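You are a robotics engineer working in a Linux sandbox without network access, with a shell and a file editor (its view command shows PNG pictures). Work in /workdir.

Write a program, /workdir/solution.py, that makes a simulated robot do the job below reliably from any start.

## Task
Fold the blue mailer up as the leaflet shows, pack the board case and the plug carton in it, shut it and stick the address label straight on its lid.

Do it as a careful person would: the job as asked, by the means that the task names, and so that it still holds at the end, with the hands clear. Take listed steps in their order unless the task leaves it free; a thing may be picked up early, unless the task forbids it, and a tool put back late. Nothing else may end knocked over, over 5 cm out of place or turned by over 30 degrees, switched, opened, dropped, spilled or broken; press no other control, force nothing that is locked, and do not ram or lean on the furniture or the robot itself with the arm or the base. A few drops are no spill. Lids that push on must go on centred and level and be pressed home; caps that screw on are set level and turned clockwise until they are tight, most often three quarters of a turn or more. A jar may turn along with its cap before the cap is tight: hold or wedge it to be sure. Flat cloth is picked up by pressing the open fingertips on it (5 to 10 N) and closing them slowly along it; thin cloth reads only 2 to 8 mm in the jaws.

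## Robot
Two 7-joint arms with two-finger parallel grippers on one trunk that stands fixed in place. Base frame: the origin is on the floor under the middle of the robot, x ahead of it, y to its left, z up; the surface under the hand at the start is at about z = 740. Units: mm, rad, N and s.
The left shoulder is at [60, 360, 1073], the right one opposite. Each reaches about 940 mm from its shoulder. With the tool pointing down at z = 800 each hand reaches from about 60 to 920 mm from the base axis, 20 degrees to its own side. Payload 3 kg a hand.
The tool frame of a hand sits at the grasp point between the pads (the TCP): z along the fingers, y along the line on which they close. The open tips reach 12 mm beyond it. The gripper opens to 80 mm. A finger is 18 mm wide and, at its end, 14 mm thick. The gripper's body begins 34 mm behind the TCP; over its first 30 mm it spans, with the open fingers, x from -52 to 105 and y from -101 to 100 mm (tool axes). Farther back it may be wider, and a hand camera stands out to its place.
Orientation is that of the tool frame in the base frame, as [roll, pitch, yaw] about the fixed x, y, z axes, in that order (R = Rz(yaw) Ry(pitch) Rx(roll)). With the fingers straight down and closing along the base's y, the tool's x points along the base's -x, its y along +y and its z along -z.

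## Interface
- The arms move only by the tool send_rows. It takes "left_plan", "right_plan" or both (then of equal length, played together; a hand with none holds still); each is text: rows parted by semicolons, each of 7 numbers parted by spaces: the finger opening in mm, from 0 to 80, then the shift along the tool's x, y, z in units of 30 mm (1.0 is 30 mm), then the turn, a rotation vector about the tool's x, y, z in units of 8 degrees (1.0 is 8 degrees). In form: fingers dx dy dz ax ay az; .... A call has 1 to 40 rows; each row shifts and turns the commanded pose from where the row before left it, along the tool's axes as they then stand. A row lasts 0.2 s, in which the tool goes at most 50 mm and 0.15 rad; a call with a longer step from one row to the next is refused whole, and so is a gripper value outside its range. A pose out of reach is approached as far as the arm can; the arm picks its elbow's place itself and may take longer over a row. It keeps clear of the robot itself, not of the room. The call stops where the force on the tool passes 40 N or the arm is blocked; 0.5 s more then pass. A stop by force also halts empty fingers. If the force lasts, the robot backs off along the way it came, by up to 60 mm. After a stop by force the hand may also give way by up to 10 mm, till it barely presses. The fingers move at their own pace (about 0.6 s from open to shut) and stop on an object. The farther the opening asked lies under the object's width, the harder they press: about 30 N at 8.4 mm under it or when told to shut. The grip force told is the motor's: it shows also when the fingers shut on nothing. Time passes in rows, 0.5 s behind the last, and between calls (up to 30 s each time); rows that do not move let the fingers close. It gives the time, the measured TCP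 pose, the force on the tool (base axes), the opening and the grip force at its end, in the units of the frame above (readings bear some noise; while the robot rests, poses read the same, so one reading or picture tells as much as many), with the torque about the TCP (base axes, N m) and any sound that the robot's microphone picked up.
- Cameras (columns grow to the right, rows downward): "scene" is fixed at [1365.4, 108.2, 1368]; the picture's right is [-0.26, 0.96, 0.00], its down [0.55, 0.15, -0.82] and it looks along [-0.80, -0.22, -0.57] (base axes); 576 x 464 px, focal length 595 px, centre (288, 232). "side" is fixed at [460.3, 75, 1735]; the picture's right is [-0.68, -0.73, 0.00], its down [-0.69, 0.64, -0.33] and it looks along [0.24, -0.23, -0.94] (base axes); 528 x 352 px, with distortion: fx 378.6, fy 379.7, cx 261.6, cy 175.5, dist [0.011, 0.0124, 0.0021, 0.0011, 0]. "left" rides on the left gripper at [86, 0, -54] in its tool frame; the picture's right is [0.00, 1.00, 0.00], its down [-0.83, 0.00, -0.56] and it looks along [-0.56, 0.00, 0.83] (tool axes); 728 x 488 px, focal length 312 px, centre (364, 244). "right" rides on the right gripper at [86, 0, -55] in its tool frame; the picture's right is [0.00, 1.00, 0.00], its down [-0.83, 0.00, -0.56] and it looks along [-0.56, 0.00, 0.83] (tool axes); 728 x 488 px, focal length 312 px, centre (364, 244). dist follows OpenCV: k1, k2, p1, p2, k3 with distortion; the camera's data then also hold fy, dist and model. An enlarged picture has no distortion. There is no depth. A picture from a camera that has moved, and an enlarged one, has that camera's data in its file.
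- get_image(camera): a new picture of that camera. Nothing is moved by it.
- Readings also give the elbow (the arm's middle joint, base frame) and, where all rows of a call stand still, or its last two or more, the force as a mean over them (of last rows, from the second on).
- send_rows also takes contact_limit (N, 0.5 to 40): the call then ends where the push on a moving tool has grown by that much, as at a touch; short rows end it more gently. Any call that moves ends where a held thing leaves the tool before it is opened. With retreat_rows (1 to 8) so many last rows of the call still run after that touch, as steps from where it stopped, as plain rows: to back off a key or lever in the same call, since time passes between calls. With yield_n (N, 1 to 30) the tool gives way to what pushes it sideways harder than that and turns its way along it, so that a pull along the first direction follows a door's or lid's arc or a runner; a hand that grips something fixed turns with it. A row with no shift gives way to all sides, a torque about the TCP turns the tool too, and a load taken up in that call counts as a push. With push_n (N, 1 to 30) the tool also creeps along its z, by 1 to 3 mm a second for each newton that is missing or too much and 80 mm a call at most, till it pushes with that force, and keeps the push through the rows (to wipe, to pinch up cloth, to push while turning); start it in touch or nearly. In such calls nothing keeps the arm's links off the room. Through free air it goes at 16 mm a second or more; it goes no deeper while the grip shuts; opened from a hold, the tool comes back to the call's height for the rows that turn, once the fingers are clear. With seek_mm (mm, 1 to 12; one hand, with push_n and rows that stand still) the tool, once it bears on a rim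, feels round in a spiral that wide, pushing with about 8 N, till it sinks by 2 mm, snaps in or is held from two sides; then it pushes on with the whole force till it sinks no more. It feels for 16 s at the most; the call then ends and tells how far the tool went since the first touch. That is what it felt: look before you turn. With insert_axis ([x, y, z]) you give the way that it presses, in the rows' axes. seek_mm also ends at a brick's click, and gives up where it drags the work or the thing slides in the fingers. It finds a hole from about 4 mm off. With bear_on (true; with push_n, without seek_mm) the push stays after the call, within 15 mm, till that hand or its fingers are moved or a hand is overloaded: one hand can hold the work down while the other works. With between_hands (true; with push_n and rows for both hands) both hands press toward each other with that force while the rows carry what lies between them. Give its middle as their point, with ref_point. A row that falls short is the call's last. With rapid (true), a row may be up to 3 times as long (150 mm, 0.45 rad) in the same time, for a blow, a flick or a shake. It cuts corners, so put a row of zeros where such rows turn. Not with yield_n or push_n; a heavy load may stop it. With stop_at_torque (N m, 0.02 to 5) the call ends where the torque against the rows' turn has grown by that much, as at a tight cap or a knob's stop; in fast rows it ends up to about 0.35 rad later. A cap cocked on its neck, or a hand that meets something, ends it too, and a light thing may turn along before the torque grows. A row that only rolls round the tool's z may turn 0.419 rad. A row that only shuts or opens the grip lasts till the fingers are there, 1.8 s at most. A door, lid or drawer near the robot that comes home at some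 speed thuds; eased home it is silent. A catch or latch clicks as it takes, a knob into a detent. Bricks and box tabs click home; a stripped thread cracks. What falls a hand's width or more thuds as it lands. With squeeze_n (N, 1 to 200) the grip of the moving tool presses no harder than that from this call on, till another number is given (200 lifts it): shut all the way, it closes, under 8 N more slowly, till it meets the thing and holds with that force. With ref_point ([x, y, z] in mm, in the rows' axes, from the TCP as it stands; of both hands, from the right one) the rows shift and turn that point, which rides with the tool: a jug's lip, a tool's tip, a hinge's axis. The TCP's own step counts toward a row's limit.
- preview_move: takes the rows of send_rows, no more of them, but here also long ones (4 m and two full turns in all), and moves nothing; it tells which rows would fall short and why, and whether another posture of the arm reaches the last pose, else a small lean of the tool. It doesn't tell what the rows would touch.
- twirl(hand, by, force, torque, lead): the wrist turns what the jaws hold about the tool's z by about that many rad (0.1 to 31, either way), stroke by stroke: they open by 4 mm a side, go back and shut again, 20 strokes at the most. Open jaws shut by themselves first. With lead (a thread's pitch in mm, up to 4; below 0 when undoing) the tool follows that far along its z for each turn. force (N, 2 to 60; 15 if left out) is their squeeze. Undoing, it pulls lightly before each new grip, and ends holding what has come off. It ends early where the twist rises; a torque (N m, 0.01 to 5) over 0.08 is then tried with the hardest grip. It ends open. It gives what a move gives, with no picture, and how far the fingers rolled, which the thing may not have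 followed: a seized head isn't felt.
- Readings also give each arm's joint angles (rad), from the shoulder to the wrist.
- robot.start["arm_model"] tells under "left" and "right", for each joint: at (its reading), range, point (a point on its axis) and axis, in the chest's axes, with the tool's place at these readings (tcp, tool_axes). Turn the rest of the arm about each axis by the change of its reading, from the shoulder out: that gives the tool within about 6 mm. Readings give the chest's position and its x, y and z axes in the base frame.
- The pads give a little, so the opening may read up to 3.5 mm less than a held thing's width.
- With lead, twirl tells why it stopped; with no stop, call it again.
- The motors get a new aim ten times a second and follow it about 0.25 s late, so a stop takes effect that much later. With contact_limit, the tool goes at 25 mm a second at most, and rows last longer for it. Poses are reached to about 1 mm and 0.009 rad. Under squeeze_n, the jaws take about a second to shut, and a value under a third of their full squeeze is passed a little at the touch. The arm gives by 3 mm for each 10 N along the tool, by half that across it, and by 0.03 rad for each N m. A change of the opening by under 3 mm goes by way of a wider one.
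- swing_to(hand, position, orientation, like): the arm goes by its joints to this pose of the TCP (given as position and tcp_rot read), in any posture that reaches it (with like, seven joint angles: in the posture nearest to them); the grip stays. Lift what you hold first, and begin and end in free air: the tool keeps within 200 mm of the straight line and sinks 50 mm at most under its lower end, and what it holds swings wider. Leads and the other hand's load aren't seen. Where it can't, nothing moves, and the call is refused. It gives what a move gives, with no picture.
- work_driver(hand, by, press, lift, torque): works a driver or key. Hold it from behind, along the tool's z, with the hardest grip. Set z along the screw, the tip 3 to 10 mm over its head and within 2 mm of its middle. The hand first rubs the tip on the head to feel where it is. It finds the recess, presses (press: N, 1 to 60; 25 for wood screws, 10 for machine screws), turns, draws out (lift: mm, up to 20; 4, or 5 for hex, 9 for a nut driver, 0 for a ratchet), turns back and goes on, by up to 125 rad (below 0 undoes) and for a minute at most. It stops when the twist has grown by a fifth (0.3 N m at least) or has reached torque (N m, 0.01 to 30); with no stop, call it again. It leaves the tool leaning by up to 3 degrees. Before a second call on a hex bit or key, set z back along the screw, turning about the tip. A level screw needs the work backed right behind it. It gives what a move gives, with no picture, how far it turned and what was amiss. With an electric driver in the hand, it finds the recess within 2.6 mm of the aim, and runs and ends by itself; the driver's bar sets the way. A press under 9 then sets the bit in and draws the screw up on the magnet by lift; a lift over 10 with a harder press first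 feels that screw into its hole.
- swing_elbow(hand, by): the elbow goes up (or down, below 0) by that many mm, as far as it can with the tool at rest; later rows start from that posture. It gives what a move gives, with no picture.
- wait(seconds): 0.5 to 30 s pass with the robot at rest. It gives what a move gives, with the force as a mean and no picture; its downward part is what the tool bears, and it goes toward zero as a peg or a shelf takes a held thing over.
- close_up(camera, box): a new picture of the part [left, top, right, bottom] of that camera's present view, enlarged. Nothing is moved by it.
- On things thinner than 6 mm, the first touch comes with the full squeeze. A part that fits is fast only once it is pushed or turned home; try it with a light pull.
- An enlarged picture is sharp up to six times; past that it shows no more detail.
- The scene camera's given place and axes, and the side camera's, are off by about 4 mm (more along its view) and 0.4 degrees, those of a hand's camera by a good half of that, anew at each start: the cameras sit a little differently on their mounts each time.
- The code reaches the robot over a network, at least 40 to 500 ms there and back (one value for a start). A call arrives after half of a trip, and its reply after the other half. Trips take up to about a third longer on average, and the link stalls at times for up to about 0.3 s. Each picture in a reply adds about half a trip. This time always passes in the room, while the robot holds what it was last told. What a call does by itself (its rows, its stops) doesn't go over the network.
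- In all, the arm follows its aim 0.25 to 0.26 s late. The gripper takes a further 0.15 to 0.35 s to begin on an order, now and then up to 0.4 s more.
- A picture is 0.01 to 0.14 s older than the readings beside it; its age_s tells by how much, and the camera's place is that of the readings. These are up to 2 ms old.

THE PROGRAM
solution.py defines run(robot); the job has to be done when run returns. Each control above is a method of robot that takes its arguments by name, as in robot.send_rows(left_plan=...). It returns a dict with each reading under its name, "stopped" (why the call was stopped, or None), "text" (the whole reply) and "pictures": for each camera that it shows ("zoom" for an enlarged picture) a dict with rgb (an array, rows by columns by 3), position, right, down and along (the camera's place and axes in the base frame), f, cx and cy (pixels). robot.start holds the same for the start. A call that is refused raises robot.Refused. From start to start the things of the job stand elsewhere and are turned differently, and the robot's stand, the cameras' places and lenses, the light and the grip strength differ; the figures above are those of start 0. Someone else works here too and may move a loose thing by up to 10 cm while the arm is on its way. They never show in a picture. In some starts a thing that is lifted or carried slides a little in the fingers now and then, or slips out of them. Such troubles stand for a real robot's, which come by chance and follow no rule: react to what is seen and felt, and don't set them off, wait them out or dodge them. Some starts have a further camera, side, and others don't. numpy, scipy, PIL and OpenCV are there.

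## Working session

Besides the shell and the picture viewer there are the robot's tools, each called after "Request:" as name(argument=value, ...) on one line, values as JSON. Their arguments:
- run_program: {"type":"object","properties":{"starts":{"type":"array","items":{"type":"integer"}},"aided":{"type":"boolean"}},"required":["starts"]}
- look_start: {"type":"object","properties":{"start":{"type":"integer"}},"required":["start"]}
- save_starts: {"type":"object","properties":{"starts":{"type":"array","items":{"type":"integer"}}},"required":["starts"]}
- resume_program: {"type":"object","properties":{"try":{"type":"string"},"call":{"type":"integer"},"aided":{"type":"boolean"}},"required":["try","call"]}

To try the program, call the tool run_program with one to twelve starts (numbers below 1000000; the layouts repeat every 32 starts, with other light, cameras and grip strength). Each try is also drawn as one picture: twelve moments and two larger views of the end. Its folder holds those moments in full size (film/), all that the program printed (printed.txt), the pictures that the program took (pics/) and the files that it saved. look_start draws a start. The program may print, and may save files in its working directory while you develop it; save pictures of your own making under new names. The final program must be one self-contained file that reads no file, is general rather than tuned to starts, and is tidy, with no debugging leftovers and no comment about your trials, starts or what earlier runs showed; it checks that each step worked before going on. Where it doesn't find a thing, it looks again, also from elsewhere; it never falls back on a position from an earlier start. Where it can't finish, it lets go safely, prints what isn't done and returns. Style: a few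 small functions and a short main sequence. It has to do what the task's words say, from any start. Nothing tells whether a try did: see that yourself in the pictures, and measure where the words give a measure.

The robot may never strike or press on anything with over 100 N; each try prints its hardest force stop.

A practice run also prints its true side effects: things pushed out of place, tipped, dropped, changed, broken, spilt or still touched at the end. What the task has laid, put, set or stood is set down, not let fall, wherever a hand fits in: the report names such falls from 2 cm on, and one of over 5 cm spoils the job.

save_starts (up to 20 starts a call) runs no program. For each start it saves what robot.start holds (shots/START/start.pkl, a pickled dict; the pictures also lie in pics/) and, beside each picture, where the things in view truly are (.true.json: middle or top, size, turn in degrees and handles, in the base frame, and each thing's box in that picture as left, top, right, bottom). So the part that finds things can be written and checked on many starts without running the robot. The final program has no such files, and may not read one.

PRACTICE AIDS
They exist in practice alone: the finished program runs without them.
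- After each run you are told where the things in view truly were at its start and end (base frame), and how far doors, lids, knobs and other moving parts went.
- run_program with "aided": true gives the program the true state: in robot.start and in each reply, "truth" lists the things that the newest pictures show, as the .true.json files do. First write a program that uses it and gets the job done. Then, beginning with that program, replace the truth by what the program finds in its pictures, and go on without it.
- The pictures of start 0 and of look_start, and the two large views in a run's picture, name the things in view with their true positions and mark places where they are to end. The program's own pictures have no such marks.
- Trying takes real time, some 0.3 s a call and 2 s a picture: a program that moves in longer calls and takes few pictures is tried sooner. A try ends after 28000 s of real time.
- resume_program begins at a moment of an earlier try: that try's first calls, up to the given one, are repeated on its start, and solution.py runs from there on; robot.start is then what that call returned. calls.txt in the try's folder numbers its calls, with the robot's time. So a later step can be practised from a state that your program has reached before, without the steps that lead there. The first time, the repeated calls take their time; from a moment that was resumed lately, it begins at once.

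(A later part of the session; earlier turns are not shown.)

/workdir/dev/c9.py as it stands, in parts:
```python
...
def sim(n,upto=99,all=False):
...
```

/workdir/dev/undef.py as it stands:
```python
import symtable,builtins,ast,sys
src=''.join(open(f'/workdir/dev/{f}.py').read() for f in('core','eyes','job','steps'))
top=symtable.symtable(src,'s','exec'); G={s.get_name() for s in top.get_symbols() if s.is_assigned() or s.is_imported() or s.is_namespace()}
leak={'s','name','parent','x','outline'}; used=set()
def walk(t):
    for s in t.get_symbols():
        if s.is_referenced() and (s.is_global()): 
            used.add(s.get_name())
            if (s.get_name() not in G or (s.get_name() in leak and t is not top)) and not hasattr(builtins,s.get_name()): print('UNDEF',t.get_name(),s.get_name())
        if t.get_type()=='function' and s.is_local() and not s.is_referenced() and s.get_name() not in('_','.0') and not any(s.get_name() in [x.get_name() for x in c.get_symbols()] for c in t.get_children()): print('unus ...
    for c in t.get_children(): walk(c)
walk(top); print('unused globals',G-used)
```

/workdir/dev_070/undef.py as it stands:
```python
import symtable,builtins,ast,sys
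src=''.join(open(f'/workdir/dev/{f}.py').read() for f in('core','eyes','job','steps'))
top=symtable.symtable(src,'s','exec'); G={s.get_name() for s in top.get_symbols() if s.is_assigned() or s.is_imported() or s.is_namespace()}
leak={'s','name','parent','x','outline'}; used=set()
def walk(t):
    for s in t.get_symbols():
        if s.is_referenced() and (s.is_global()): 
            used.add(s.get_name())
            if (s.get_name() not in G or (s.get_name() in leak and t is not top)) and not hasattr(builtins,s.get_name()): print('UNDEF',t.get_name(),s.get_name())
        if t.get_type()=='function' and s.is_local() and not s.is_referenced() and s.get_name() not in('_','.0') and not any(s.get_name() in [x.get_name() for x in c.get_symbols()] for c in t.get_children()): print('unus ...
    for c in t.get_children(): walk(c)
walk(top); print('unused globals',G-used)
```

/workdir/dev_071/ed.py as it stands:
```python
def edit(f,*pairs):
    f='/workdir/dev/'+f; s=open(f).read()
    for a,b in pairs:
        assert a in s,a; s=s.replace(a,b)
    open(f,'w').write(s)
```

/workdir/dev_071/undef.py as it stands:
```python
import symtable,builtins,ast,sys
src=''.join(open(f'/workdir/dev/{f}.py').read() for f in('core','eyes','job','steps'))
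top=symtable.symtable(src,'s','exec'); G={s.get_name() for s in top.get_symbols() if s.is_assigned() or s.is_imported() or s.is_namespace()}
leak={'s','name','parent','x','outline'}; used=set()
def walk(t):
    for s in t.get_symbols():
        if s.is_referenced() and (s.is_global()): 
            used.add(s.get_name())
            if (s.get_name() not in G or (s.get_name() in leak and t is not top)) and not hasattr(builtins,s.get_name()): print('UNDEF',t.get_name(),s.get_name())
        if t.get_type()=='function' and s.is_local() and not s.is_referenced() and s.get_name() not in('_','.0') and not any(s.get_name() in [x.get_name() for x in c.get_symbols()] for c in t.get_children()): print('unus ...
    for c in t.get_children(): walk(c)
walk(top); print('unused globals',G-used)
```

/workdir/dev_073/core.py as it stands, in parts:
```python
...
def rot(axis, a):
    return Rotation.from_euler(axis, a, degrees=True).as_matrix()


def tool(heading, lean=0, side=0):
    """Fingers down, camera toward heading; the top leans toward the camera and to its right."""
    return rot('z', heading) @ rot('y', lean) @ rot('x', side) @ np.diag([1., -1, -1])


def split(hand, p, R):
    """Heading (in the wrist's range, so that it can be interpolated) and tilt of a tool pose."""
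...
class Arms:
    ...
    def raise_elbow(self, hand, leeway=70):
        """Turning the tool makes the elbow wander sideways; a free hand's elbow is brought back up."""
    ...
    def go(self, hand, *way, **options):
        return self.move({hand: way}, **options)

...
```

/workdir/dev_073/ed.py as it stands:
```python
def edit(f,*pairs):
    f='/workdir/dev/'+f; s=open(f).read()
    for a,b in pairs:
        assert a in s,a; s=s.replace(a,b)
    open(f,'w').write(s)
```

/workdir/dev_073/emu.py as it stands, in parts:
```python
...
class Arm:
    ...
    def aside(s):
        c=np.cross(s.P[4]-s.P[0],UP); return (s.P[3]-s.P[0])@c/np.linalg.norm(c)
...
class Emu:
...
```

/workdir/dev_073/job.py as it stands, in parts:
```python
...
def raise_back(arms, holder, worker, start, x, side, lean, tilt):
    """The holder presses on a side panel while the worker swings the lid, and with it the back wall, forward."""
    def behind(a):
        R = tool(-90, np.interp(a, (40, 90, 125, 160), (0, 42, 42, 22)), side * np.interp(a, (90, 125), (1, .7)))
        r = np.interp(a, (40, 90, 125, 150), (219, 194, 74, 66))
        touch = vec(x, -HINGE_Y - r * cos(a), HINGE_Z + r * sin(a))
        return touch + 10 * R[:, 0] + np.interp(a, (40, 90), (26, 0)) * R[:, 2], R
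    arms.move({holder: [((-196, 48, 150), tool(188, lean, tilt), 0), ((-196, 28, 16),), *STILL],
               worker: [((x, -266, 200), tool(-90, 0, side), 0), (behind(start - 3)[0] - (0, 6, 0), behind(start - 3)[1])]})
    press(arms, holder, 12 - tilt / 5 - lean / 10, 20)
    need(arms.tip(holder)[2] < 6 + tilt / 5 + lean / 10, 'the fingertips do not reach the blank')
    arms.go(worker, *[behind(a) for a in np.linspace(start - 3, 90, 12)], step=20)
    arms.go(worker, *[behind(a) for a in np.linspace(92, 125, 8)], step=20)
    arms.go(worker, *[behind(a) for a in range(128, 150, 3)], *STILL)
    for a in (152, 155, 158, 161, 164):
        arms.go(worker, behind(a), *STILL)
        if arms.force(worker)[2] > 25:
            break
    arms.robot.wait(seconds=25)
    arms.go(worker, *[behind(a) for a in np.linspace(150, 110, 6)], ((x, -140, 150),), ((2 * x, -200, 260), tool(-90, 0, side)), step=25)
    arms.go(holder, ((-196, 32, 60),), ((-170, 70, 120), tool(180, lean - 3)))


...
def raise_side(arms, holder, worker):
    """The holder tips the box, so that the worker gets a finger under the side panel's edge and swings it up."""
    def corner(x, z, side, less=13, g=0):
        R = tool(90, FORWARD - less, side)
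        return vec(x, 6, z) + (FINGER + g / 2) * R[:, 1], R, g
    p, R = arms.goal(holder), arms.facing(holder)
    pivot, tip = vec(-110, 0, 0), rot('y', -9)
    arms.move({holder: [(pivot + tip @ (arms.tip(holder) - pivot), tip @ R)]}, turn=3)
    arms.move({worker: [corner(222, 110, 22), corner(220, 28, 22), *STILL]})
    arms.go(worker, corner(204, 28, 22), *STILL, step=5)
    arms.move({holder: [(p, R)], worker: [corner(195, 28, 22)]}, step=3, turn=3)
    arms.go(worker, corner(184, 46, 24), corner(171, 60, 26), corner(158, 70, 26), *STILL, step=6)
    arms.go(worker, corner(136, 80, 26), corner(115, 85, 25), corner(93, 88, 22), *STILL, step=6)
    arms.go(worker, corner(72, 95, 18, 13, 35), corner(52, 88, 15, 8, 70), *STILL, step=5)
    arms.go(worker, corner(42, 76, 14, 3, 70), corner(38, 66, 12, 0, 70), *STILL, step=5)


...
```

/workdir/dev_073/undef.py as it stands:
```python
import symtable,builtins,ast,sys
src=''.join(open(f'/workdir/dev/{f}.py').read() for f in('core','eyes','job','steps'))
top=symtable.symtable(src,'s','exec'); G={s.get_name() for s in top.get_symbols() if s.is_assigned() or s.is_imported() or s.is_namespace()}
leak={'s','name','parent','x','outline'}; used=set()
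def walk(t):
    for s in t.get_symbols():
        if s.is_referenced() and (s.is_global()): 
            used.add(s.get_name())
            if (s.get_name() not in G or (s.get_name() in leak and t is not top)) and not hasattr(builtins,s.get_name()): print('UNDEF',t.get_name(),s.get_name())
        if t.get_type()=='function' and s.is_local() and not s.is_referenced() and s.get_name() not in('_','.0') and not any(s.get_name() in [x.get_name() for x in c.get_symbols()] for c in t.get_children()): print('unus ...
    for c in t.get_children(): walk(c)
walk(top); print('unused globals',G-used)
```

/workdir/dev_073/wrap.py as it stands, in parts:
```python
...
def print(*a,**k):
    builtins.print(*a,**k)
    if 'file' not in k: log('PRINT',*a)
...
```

```bash
cd /workdir/dev && cat > c18.py <<'E'
from c9 import *
import c9
np.set_printoptions(precision=2,suppress=True,linewidth=200)
ck=Emu.check
def check(s,w,moving):
    if w.startswith(('raise_back','hold_front','pinch_front')) and 'left' in moving:
        a=s.arm['left']; s.k=getattr(s,'k',0)+1
        if s.calls>=int(sys.argv[2]): print(w[:10],s.calls,a.p.round(),a.q,round(a.aside()))
    ck(s,w,moving)
Emu.check=check
sim(int(sys.argv[1]),4)
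E
OMP_NUM_THREADS=1 python3 c18.py 30 0 | awk '{k=$2; if(k!=p && l)print l; p=k; l=$0} END{print l}'; OMP_NUM_THREADS=1 python3 c18.py 30 0 | tail -62 | head -50 | awk 'NR%2'
```

```text
raise_back 28 [321.  19. 827.] [ 1.24  0.19 -0.29  2.63  0.16  0.34  0.47] 17
raise_back 30 [507. -44. 938.] [ 1.69  0.49 -1.1   2.24 -1.29 -0.14  1.8 ] 116
raise_back 31 [507. -44. 938.] [ 1.69  0.49 -1.1   2.24 -1.29 -0.14  1.8 ] 116
raise_back 32 [547. -58. 804.] [ 1.6   1.12 -1.09  2.05 -0.91 -0.49  1.84] 204
raise_back 33 [547. -58. 804.] [ 1.46  0.91 -0.8   2.16 -0.35 -0.38  1.12] 158
raise_back 34 [561. -63. 781.] [ 0.98  0.75 -0.35  2.01 -0.57 -0.05  1.02] 59
raise_back 35 [563. -64. 779.] [ 0.92  0.74 -0.28  2.   -0.56 -0.01  0.98] 47
raise_back 36 [564. -64. 776.] [ 0.86  0.74 -0.21  1.98 -0.56  0.04  0.95] 36
raise_back 37 [566. -65. 773.] [ 0.8   0.74 -0.15  1.96 -0.54  0.08  0.91] 26
raise_back 38 [567. -65. 770.] [ 0.77  0.75 -0.12  1.94 -0.53  0.11  0.89] 20
raise_back 39 [568. -66. 767.] [ 0.77  0.76 -0.12  1.94 -0.53  0.11  0.89] 20
raise_back 40 [ 384.   -7. 1012.] [ 2.22 -0.41 -1.32  2.33 -0.49  0.98  0.88] -117
raise_back 41 [ 384.   -7. 1012.] [ 2.03 -0.25 -1.15  2.34 -0.28  0.92  0.73] -68
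hold_front 43 [693.  92. 921.] [ 2.58 -1.08 -1.94  1.6  -0.72  1.07 -1.19] -158
hold_front 44 [693.  92. 921.] [ 2.79 -0.79 -2.31  1.64 -0.25  0.93 -1.43] -103
pinch_fron 45 [660. -22. 786.] [ 2.85 -1.29 -2.14  1.52 -0.68  0.79 -1.19] -147
pinch_fron 46 [660. -22. 786.] [ 2.85 -1.29 -2.14  1.52 -0.68  0.79 -1.19] -147
pinch_fron 47 [650. -19. 786.] [ 2.83 -1.27 -2.14  1.57 -0.69  0.76 -1.17] -153
pinch_fron 48 [650. -19. 786.] [ 2.83 -1.27 -2.14  1.57 -0.69  0.76 -1.17] -153
== 30 t254 calls 67
[]
  fold_front raise_front: arms=9(palm/palm#24) table=1(r.palm#24)
  fold_back raise_back: joint=9(lq6#32) leaflet=8(r.cam#29) card=-20(l.wrist#33) cardh=-14(l.cam#33)
  turn_ears_in1 hold_front: joint=7(lq1#44)
  turn_ears_in1 pinch_front<hold_front: joint=1(lq1#45) card=3(l.wrist#45)
  turn_ears_in1 slide<place_mailer: joint=5(lq1#49) card=13(l.wrist#49)
raise_back 34 [561. -63. 781.] [ 0.98  0.75 -0.35  2.01 -0.57 -0.05  1.02] 59
raise_back 36 [564. -64. 776.] [ 0.86  0.74 -0.21  1.98 -0.56  0.04  0.95] 36
raise_back 38 [567. -65. 770.] [ 0.77  0.75 -0.12  1.94 -0.53  0.11  0.89] 20
raise_back 40 [562. -63. 780.] [ 0.95  0.74 -0.32  2.   -0.59 -0.03  1.03] 54
raise_back 40 [553. -60. 796.] [ 1.31  0.84 -0.69  2.09 -0.55 -0.27  1.2 ] 127
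raise_back 40 [549. -59. 817.] [ 1.47  0.89 -0.84  2.16 -0.48 -0.36  1.22] 159
raise_back 40 [549. -59. 846.] [ 1.49  0.8  -0.87  2.18 -0.51 -0.32  1.21] 151
raise_back 40 [525. -51. 869.] [ 1.6   0.73 -0.95  2.29 -0.51 -0.31  1.19] 153
raise_back 40 [479. -35. 884.] [ 1.81  0.68 -1.09  2.45 -0.47 -0.33  1.19] 167
raise_back 40 [434. -20. 899.] [ 2.05  0.64 -1.24  2.6  -0.42 -0.33  1.18] 175
raise_back 40 [417. -15. 937.] [ 2.12  0.15 -1.34  2.56 -0.59  0.13  1.06] 46
raise_back 40 [400. -11. 975.] [ 2.18 -0.27 -1.34  2.46 -0.67  0.63  1.01] -79
raise_back 40 [ 384.   -7. 1012.] [ 2.22 -0.41 -1.32  2.33 -0.49  0.98  0.88] -117
hold_front 43 [ 411.   17. 1010.] [ 2.   -0.26 -1.2   2.34 -0.3   0.92  0.67] -71
hold_front 43 [ 467.   65. 1007.] [ 1.99 -0.24 -1.34  2.3  -0.3   0.92  0.52] -69
hold_front 43 [ 522.  113. 1004.] [ 2.13 -0.2  -1.61  2.24 -0.26  0.91  0.35] -58
hold_front 43 [560. 133. 996.] [ 2.3  -0.32 -1.83  2.15 -0.36  0.93  0.23] -84
hold_front 43 [580. 127. 985.] [ 2.37 -0.46 -1.89  2.08 -0.45  0.95  0.05] -112
hold_front 43 [601. 120. 973.] [ 2.42 -0.59 -1.92  2.01 -0.52  0.96 -0.15] -131
hold_front 43 [621. 114. 962.] [ 2.46 -0.71 -1.94  1.93 -0.58  0.98 -0.36] -145
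hold_front 43 [642. 108. 950.] [ 2.49 -0.82 -1.95  1.84 -0.63  1.   -0.59] -154
hold_front 43 [662. 101. 939.] [ 2.53 -0.93 -1.95  1.75 -0.67  1.03 -0.82] -159
hold_front 43 [682.  95. 927.] [ 2.56 -1.03 -1.95  1.66 -0.7   1.06 -1.06] -159
hold_front 44 [693.  92. 921.] [ 2.79 -0.79 -2.31  1.64 -0.25  0.93 -1.43] -103
pinch_fron 45 [679.  35. 875.] [ 2.84 -0.94 -2.26  1.62 -0.31  0.84 -1.38] -121
```

```bash
cd /workdir/dev && cat > /tmp/e1.py <<'E'
from ed import edit
edit('job.py',("""((x, -140, 150),), ((2 * x, -200, 260), tool(-90, 0, side)), step=25)
""","""((x, -140, 150),), ((x, -165, 150), tool(-90, 0, side)), step=25)
    arms.raise_elbow(worker, 15)
    arms.go(worker, ((2 * x, -200, 260),))
"""))
E
PYTHONPATH=$PYTHONPATH:. python3 /tmp/e1.py; OMP_NUM_THREADS=1 python3 c18.py 30 40 | awk 'NR%2'; for n in $(seq 0 31); do python3 - <<E
E
done 2>/dev/null
```

```text
raise_back 40 [562. -63. 780.] [ 0.95  0.74 -0.32  2.   -0.59 -0.03  1.03] 54
raise_back 40 [553. -60. 796.] [ 1.31  0.84 -0.69  2.09 -0.55 -0.27  1.2 ] 127
raise_back 40 [549. -59. 817.] [ 1.47  0.89 -0.84  2.16 -0.48 -0.36  1.22] 159
raise_back 40 [549. -59. 846.] [ 1.49  0.8  -0.87  2.18 -0.51 -0.32  1.21] 151
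raise_back 40 [525. -51. 869.] [ 1.6   0.73 -0.95  2.29 -0.51 -0.31  1.19] 153
raise_back 40 [479. -35. 884.] [ 1.81  0.68 -1.09  2.45 -0.47 -0.33  1.19] 167
raise_back 40 [434. -20. 899.] [ 2.05  0.64 -1.24  2.6  -0.42 -0.33  1.18] 175
raise_back 40 [429. -18. 901.] [ 1.72  0.27 -0.96  2.53 -0.55  0.02  1.05] 66
raise_back 40 [423. -16. 902.] [ 1.27  0.16 -0.45  2.46 -0.14  0.32  0.63] 21
raise_back 40 [418. -14. 902.] [ 1.17  0.19 -0.36  2.33  0.11  0.64  0.4 ] 19
raise_back 42 [407. -12. 939.] [ 1.2   0.08 -0.37  2.35  0.05  0.71  0.46] 9
raise_back 42 [ 384.   -7. 1012.] [ 1.22 -0.11 -0.37  2.35 -0.05  0.89  0.55] -12
hold_front 44 [ 439.   41. 1009.] [ 1.15 -0.09 -0.45  2.33 -0.05  0.89  0.4 ] -11
hold_front 44 [ 494.   89. 1005.] [ 1.09 -0.03 -0.53  2.28 -0.02  0.89  0.24] -4
hold_front 44 [ 550.  136. 1002.] [ 1.02  0.06 -0.6   2.19  0.05  0.9   0.06] 10
hold_front 44 [570. 130. 991.] [ 0.98  0.15 -0.59  2.13  0.17  0.89 -0.26] 22
hold_front 44 [590. 124. 979.] [ 0.92  0.23 -0.55  2.06  0.28  0.9  -0.57] 31
hold_front 44 [611. 117. 968.] [ 0.85  0.31 -0.5   1.98  0.38  0.91 -0.87] 36
hold_front 44 [631. 111. 956.] [ 0.77  0.39 -0.44  1.9   0.45  0.94 -1.15] 38
hold_front 44 [652. 104. 944.] [ 0.7   0.46 -0.38  1.81  0.51  0.96 -1.42] 37
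hold_front 44 [672.  98. 933.] [ 0.62  0.53 -0.32  1.72  0.56  0.99 -1.67] 34
hold_front 44 [693.  92. 921.] [ 0.54  0.61 -0.26  1.61  0.6   1.02 -1.92] 29
pinch_fron 45 [679.  35. 875.] [ 0.55  0.7  -0.18  1.59  0.71  0.96 -1.94] 22
pinch_fron 45 [666.  -8. 819.] [ 0.56  0.82 -0.12  1.54  0.78  0.88 -1.96] 16
pinch_fron 46 [650. -19. 786.] [ 0.57  0.86 -0.1   1.56  0.81  0.81 -1.99] 14
[]
  fold_back raise_back: joint=9(lq6#32) leaflet=8(r.cam#29) card=-20(l.wrist#33) cardh=-14(l.cam#33)
  turn_ears_in1 slide<place_mailer: card=10(l.wrist#47)
```

```bash
cd /workdir/dev && cat > /tmp/e1.py <<'E'
from ed import edit
edit('job.py',("rot('y', -9)","rot('y', -10)"),("corner(204, 28, 22)","corner(202, 28, 22)"),("corner(195, 28, 22)","corner(191, 28, 22)"),
("corner(184, 46, 24), corner(171, 60, 26), corner(158, 70, 26)","corner(182, 42, 24), corner(169, 56, 26), corner(156, 66, 26)"),("corner(136, 80, 26)","corner(135, 78, 26)"),
("    arms.raise_elbow(worker, 15)\n","    arms.raise_elbow(worker, 15)        # with the elbow aside, a hand that rises near the shoulder twists it round\n"))
E
PYTHONPATH=$PYTHONPATH:. python3 /tmp/e1.py; diff job.py ../dev_073/job.py | grep '^<'; cat > c19.py <<'E'
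from c9 import *
import io,contextlib
ck=Emu.check
def check(s,w,moving):
    if w.startswith(('raise_back','hold_front','pinch_front')):
        for h in moving: s.q3=max(getattr(s,'q3',0),abs(s.arm[h].q[2])*(s.arm[h].q[1]<.2))
    if w.startswith('raise_back') and s.times['wait']>40: w='retreat'
    ck(s,w,moving)
Emu.check=check
for n in sys.argv[1:]:
    b=io.StringIO()
    with contextlib.redirect_stdout(b): e=sim(int(n),4)
    print(n,f'q3 {e.q3:.1f}',*[l.strip()[:110] for l in b.getvalue().split('\n') if 'retreat' in l or 'hold_front:' in l and 'joint' in l or 'TROUBLE' in l],flush=True)
E
export OMP_NUM_THREADS=1 OPENBLAS_NUM_THREADS=1; time (timeout 250 python3 c19.py $(seq 0 2 31) > /tmp/a.txt 2>&1 & timeout 250 python3 c19.py $(seq 1 2 31) > /tmp/b.txt 2>&1; wait); cat /tmp/a.txt /tmp/b.txt | sed 's/fold_back retreat://; s/cardh\?=[^ ]*//g' | sort -n | tr '\n' ';'
```

```text
<     arms.go(worker, *[behind(a) for a in np.linspace(150, 110, 6)], ((x, -140, 150),), ((x, -165, 150), tool(-90, 0, side)), step=25)
<     arms.raise_elbow(worker, 15)        # with the elbow aside, a hand that rises near the shoulder twists it round
<     arms.go(worker, ((2 * x, -200, 260),))
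<     pivot, tip = vec(-110, 0, 0), rot('y', -10)
<     arms.go(worker, corner(202, 28, 22), *STILL, step=5)
<     arms.move({holder: [(p, R)], worker: [corner(191, 28, 22)]}, step=3, turn=3)
<     arms.go(worker, corner(182, 42, 24), corner(169, 56, 26), corner(156, 66, 26), *STILL, step=6)
<     arms.go(worker, corner(135, 78, 26), corner(115, 85, 25), corner(93, 88, 22), *STILL, step=6)
0 q3 0.4;1 q3 0.5;2 q3 0.3;3 q3 0.5;4 q3 0.4;5 q3 0.3;6 q3 0.4;7 q3 0.4;8 q3 0.4;9 q3 0.1;10 q3 0.3;11 q3 0.7;12 q3 0.5;13 q3 0.4;14 q3 0.1;15 q3 0.2;16 q3 0.4;17 q3 0.5;18 q3 0.5;19 q3 0.4;20 q3 0.4;21 q3 0.3;22 q3 0.5;23 q3 0.5;24 q3 0.1;25 q3 0.0;26 q3 0.7;27 q3 0.4;28 q3 0.6;29 q3 0.5;30 q3 0.7;31 q3 0.0;
real	0m15.545s
user	0m29.704s
sys	0m0.205s
```

```bash
cd /workdir && cat /tmp/a.txt /tmp/b.txt | grep -c retreat; python3 dev/undef.py | grep -v ^unused; W=420 dev/em 30 1 14 27; echo; ./mk && rm -rf dev_075 && cp -r dev dev_075 && tail -3 solution.py
```

```text
0
== 30 t1062 calls 365['r', 'r'] fold_front raise_front: arms=9(palm/palm#24) table=1(r.palm#24) fold_back raise_back: joint=9(lq6#32) leaflet=8(r.cam#29) card=-20(l.wrist#33) cardh=-14(l.cam#33) turn_ears_in1 slide: card=10(l.wrist#47) roll_side-1 raise_side: joint=7(lq7#129) turn_round turn_round: arms=39(wrist/l6#180) pack40 fetch: joint=6(rq7#215) pack40 drag: joint=6(rq7#216)
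== 1 t1098 calls 392['r', 'r'] fold_front raise_front: arms=9(palm/palm#24) table=1(l.palm#24) turn_ears_in1 slide: card=4(l.wrist#49)
== 14 t1133 calls 381['l', 'l'] fold_front lift_edge: arms=25(cam/wrist#18) fold_front raise_front: arms=9(palm/palm#26) table=1(l.palm#26) turn_ears_in-1 slide: card=9(l.wrist#113) roll_side-1 raise_side: joint=2(lq7#136) turn_round pinch_side: card=11(l.wrist#178) turn_round slide: card=10(l.wrist#180) pack54 fetch: card=13(l.wrist#194) pack54 drag: card=3(l.fore#196) shut_lid crease_flap: arms=17(wrist/wrist#301) 
== 27 t1114 calls 386['l', 'l'] fold_front lift_edge: arms=33(cam/wrist#17) fold_front raise_front: arms=18(palm/palm#25) table=1(l.palm#25) roll_side1 raise_side: carton=3(l.fing#73) turn_ears_in-1 slide: card=9(l.wrist#117) roll_side-1 raise_side: jump=-90(lq1#139) joint=3(lq7#139) turn_round pinch_side: card=12(l.wrist#193) turn_round slide: card=10(l.wrist#195) shut_lid swing_lid: arms=39(wrist/wrist#299) shut_li

        else:
            return print('Not done: ' + ', '.join(step[0] for step in STEPS[number:]))
    print('The mailer is packed, shut and labelled.')
```

Request:
run_program(starts=[446,478,430,434,443,416,418,429,435,437,442,447])

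```text
start 446: the program ran to its end; ended at 916 s after 494 calls; force stops 0; side effects: none; picture: runs/075_start446/film.png
truly, at the start (base frame, mm): blue mailer middle [576.0, -63.0, 741.0], turned 71.0 degrees; board case middle [801.0, -239.0, 748.0], turned 57.0 degrees; blue mailer inside top [572.0, -61.0, 743.0], turned 71.0 degrees; plug carton middle [841.0, -60.0, 748.0], turned 152.0 degrees; address label middle [401.0, -195.0, 815.0], turned 163.0 degrees; leaflet middle [645.0, -433.0, 873.0], turned 180.0 degrees; blue mailer right back ear middle [534.0, 74.0, 741.0], turned to 0.0 degrees (shut 90.0, open 0.0); blue mailer right inner wall middle [638.0, 115.0, 741.0], turned to -0.0 degrees (shut 90.0, open 0.0); blue mailer right wall top middle [627.0, 85.0, 741.0], turned to -0.0 degrees (shut 90.0, open 0.0); blue mailer right outer wall middle [617.0, 54.0, 741.0], turned to -0.0 degrees (shut 90.0, open 0.0); blue mailer right lid wing middle [448.0, 92.0, 741.0], turned to 0.0 degrees (shut 90.0, open 0.0); blue mailer right front ear middle [694.0, 18.0, 741.0], turned to -0.0 degrees (shut 90.0, open 0.0); blue mailer back wall middle [495.0, -34.0, 741.0], turned to -0.0 degrees (shut 90.0, open 0.0); blue mailer lid middle [415.0, -6.0, 741.0], turned to -0.0 degrees (shut 90.0, open 0.0); blue mailer left inner wall middle [514.0, -240.0, 741.0], turned to 0.0 degrees (shut 90.0, open 0.0); label feeder middle [389.0, -234.0, 777.0], turned 163.0 degrees
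truly, at the end (base frame, mm): blue mailer middle [604.0, 3.0, 741.0], turned -89.0 degrees; board case middle [608.0, -33.0, 751.0], turned 2.0 degrees; blue mailer inside top [608.0, 3.0, 743.0], turned -89.0 degrees; plug carton middle [607.0, 39.0, 751.0], turned -179.0 degrees; address label middle [608.0, -18.0, 800.0], turned -89.0 degrees; blue mailer left wall top middle [603.0, 94.0, 801.0], turned to 85.7 degrees (shut 90.0, open 0.0); blue mailer left outer wall middle [603.0, 97.0, 771.0], turned to 89.5 degrees (shut 90.0, open 0.0); blue mailer left front ear middle [572.0, 93.0, 769.0], turned to 89.5 degrees (shut 90.0, open 0.0); blue mailer left inner wall middle [603.0, 90.0, 772.0], turned to 93.5 degrees (shut 90.0, open 0.0); blue mailer left lid wing middle [607.0, 82.0, 777.0], turned to 99.3 degrees (shut 90.0, open 0.0); blue mailer left back ear middle [635.0, 94.0, 770.0], turned to 89.5 degrees (shut 90.0, open 0.0); blue mailer right wall top middle [605.0, -87.0, 801.0], turned to 88.0 degrees (shut 90.0, open 0.0); blue mailer right outer wall middle [605.0, -90.0, 771.0], turned to 89.5 degrees (shut 90.0, open 0.0); blue mailer right back ear middle [637.0, -86.0, 770.0], turned to 89.5 degrees (shut 90.0, open 0.0); blue mailer right inner wall middle [605.0, -83.0, 772.0], turned to 91.3 degrees (shut 90.0, open 0.0); blue mailer right lid wing middle [608.0, -75.0, 777.0], turned to 98.7 degrees (shut 90.0, open 0.0)
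truly, parts that move: blue mailer right back ear turns from 90 (shut) to 0 (open) degrees: 0 at the start, -73.1 to 150.6 on the way, 89.5 at the end; blue mailer right inner wall turns from 90 (shut) to 0 (open) degrees: -0 at the start, -0 to 113.1 on the way, 91.3 at the end; blue mailer right wall top turns from 90 (shut) to 0 (open) degrees: -0 at the start, -0 to 99.4 on the way, 88 at the end; blue mailer right outer wall turns from 90 (shut) to 0 (open) degrees: -0 at the start, -0 to 90.5 on the way, 89.5 at the end; blue mailer right lid wing turns from 90 (shut) to 0 (open) degrees: 0 at the start, -1.6 to 172 on the way, 98.7 at the end; blue mailer right front ear turns from 90 (shut) to 0 (open) degrees: -0 at the start, -27.9 to 161.6 on the way, 89.5 at the end; blue mailer back wall turns from 90 (shut) to 0 (open) degrees: -0 at the start, -0 to 160.6 on the way, 88.5 at the end; blue mailer lid turns from 90 (shut) to 0 (open) degrees: -0 at the start, -5.7 to 98.4 on the way, 93.9 at the end
The mailer is packed, shut and labelled.

start 478: the program ran to its end; ended at 994 s after 485 calls; force stops 0; side effects: none; picture: runs/075_start478/film.png
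truly, at the start (base frame, mm): blue mailer middle [576.0, -63.0, 741.0], turned 71.0 degrees; board case middle [801.0, -239.0, 748.0], turned 57.0 degrees; blue mailer inside top [572.0, -61.0, 743.0], turned 71.0 degrees; plug carton middle [841.0, -60.0, 748.0], turned 152.0 degrees; address label middle [401.0, -195.0, 815.0], turned 163.0 degrees; leaflet middle [645.0, -433.0, 873.0], turned 180.0 degrees; label feeder middle [389.0, -234.0, 777.0], turned 163.0 degrees; blue mailer left inner wall middle [514.0, -240.0, 741.0], turned to 0.0 degrees (shut 90.0, open 0.0); blue mailer right inner wall middle [638.0, 115.0, 741.0], turned to -0.0 degrees (shut 90.0, open 0.0); blue mailer left wall top middle [525.0, -210.0, 741.0], turned to 0.0 degrees (shut 90.0, open 0.0); blue mailer right wall top middle [627.0, 85.0, 741.0], turned to -0.0 degrees (shut 90.0, open 0.0); blue mailer left outer wall middle [535.0, -179.0, 741.0], turned to -0.0 degrees (shut 90.0, open 0.0); blue mailer right outer wall middle [617.0, 54.0, 741.0], turned to -0.0 degrees (shut 90.0, open 0.0); blue mailer right back ear middle [534.0, 74.0, 741.0], turned to 0.0 degrees (shut 90.0, open 0.0); blue mailer left front ear middle [618.0, -199.0, 741.0], turned to -0.0 degrees (shut 90.0, open 0.0); blue mailer left back ear middle [458.0, -143.0, 741.0], turned to 0.0 degrees (shut 90.0, open 0.0)
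truly, at the end (base frame, mm): blue mailer middle [599.0, 6.0, 741.0], turned -89.0 degrees; board case middle [600.0, -31.0, 751.0], turned 2.0 degrees; blue mailer inside top [603.0, 6.0, 743.0], turned -89.0 degrees; plug carton middle [599.0, 42.0, 751.0], turned -179.0 degrees; address label middle [603.0, -16.0, 800.0], turned -88.0 degrees; blue mailer left wall top middle [597.0, 96.0, 801.0], turned to 89.9 degrees (shut 90.0, open 0.0); blue mailer left outer wall middle [597.0, 99.0, 771.0], turned to 89.5 degrees (shut 90.0, open 0.0); blue mailer left front ear middle [565.0, 95.0, 770.0], turned to 89.5 degrees (shut 90.0, open 0.0); blue mailer left lid wing middle [599.0, 84.0, 777.0], turned to 99.5 degrees (shut 90.0, open 0.0); blue mailer left inner wall middle [597.0, 92.0, 772.0], turned to 89.4 degrees (shut 90.0, open 0.0); blue mailer left back ear middle [628.0, 96.0, 770.0], turned to 89.5 degrees (shut 90.0, open 0.0); blue mailer right wall top middle [601.0, -85.0, 801.0], turned to 87.5 degrees (shut 90.0, open 0.0); blue mailer right outer wall middle [601.0, -88.0, 771.0], turned to 89.5 degrees (shut 90.0, open 0.0); blue mailer right back ear middle [633.0, -84.0, 770.0], turned to 89.5 degrees (shut 90.0, open 0.0); blue mailer right inner wall middle [601.0, -81.0, 772.0], turned to 91.8 degrees (shut 90.0, open 0.0); blue mailer right lid wing middle [602.0, -73.0, 777.0], turned to 99.1 degrees (shut 90.0, open 0.0)
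truly, parts that move: blue mailer left inner wall turns from 90 (shut) to 0 (open) degrees: 0 at the start, -0.1 to 112.9 on the way, 89.4 at the end; blue mailer right inner wall turns from 90 (shut) to 0 (open) degrees: -0 at the start, -0 to 111.5 on the way, 91.8 at the end; blue mailer left wall top turns from 90 (shut) to 0 (open) degrees: 0 at the start, -0.4 to 99.1 on the way, 89.9 at the end; blue mailer right wall top turns from 90 (shut) to 0 (open) degrees: -0 at the start, -0 to 98.3 on the way, 87.5 at the end; blue mailer left outer wall turns from 90 (shut) to 0 (open) degrees: -0 at the start, -0.4 to 90.5 on the way, 89.5 at the end; blue mailer right outer wall turns from 90 (shut) to 0 (open) degrees: -0 at the start, -0 to 90.4 on the way, 89.5 at the end; blue mailer right back ear turns from 90 (shut) to 0 (open) degrees: 0 at the start, -73.3 to 150.9 on the way, 89.5 at the end; blue mailer left front ear turns from 90 (shut) to 0 (open) degrees: -0 at the start, -27.9 to 153.8 on the way, 89.5 at the end
The mailer is packed, shut and labelled.

start 430: the program ran to its end; ended at 1167 s after 516 calls; force stops 0; side effects: none; picture: runs/075_start430/film.png
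truly, at the start (base frame, mm): blue mailer middle [583.0, 178.0, 741.0], turned -141.0 degrees; board case middle [877.0, 153.0, 748.0], turned 104.0 degrees; blue mailer inside top [586.0, 175.0, 743.0], turned -141.0 degrees; plug carton middle [848.0, 287.0, 748.0], turned -32.0 degrees; address label middle [550.0, -103.0, 815.0], turned -145.0 degrees; label feeder middle [574.0, -136.0, 777.0], turned -145.0 degrees; blue mailer right lid wing middle [612.0, -20.0, 741.0], turned to 0.0 degrees (shut 90.0, open 0.0); blue mailer tuck flap middle [742.0, -16.0, 741.0], turned to -0.0 degrees (shut 90.0, open 0.0); leaflet middle [903.0, -62.0, 873.0], turned -135.0 degrees; blue mailer lid middle [691.0, 46.0, 741.0], turned to -0.0 degrees (shut 90.0, open 0.0); blue mailer right back ear middle [548.0, 40.0, 741.0], turned to 0.0 degrees (shut 90.0, open 0.0); blue mailer front wall middle [529.0, 244.0, 741.0], turned to 0.0 degrees (shut 90.0, open 0.0); blue mailer right front ear middle [440.0, 171.0, 741.0], turned to -0.0 degrees (shut 90.0, open 0.0); blue mailer back wall middle [638.0, 111.0, 741.0], turned to -0.0 degrees (shut 90.0, open 0.0); blue mailer left front ear middle [618.0, 316.0, 741.0], turned to -0.0 degrees (shut 90.0, open 0.0); blue mailer left lid wing middle [772.0, 111.0, 741.0], turned to 0.0 degrees (shut 90.0, open 0.0)
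truly, at the end (base frame, mm): blue mailer middle [653.0, 176.0, 741.0], turned -79.0 degrees; board case middle [662.0, 146.0, 751.0], turned -169.0 degrees; blue mailer inside top [656.0, 176.0, 743.0], turned -79.0 degrees; plug carton middle [648.0, 213.0, 751.0], turned 11.0 degrees; address label middle [662.0, 155.0, 800.0], turned -79.0 degrees; blue mailer left wall top middle [636.0, 264.0, 801.0], turned to 89.2 degrees (shut 90.0, open 0.0); blue mailer left outer wall middle [635.0, 268.0, 771.0], turned to 89.5 degrees (shut 90.0, open 0.0); blue mailer left front ear middle [604.0, 258.0, 770.0], turned to 89.5 degrees (shut 90.0, open 0.0); blue mailer left inner wall middle [637.0, 261.0, 772.0], turned to 90.1 degrees (shut 90.0, open 0.0); blue mailer left lid wing middle [640.0, 253.0, 777.0], turned to 99.7 degrees (shut 90.0, open 0.0); blue mailer left back ear middle [667.0, 270.0, 770.0], turned to 89.5 degrees (shut 90.0, open 0.0); blue mailer right wall top middle [669.0, 87.0, 801.0], turned to 87.8 degrees (shut 90.0, open 0.0); blue mailer right outer wall middle [670.0, 84.0, 771.0], turned to 89.5 degrees (shut 90.0, open 0.0); blue mailer right back ear middle [701.0, 93.0, 770.0], turned to 89.5 degrees (shut 90.0, open 0.0); leaflet middle [903.0, -62.0, 873.0], turned -135.0 degrees; blue mailer right inner wall middle [669.0, 91.0, 772.0], turned to 91.5 degrees (shut 90.0, open 0.0)
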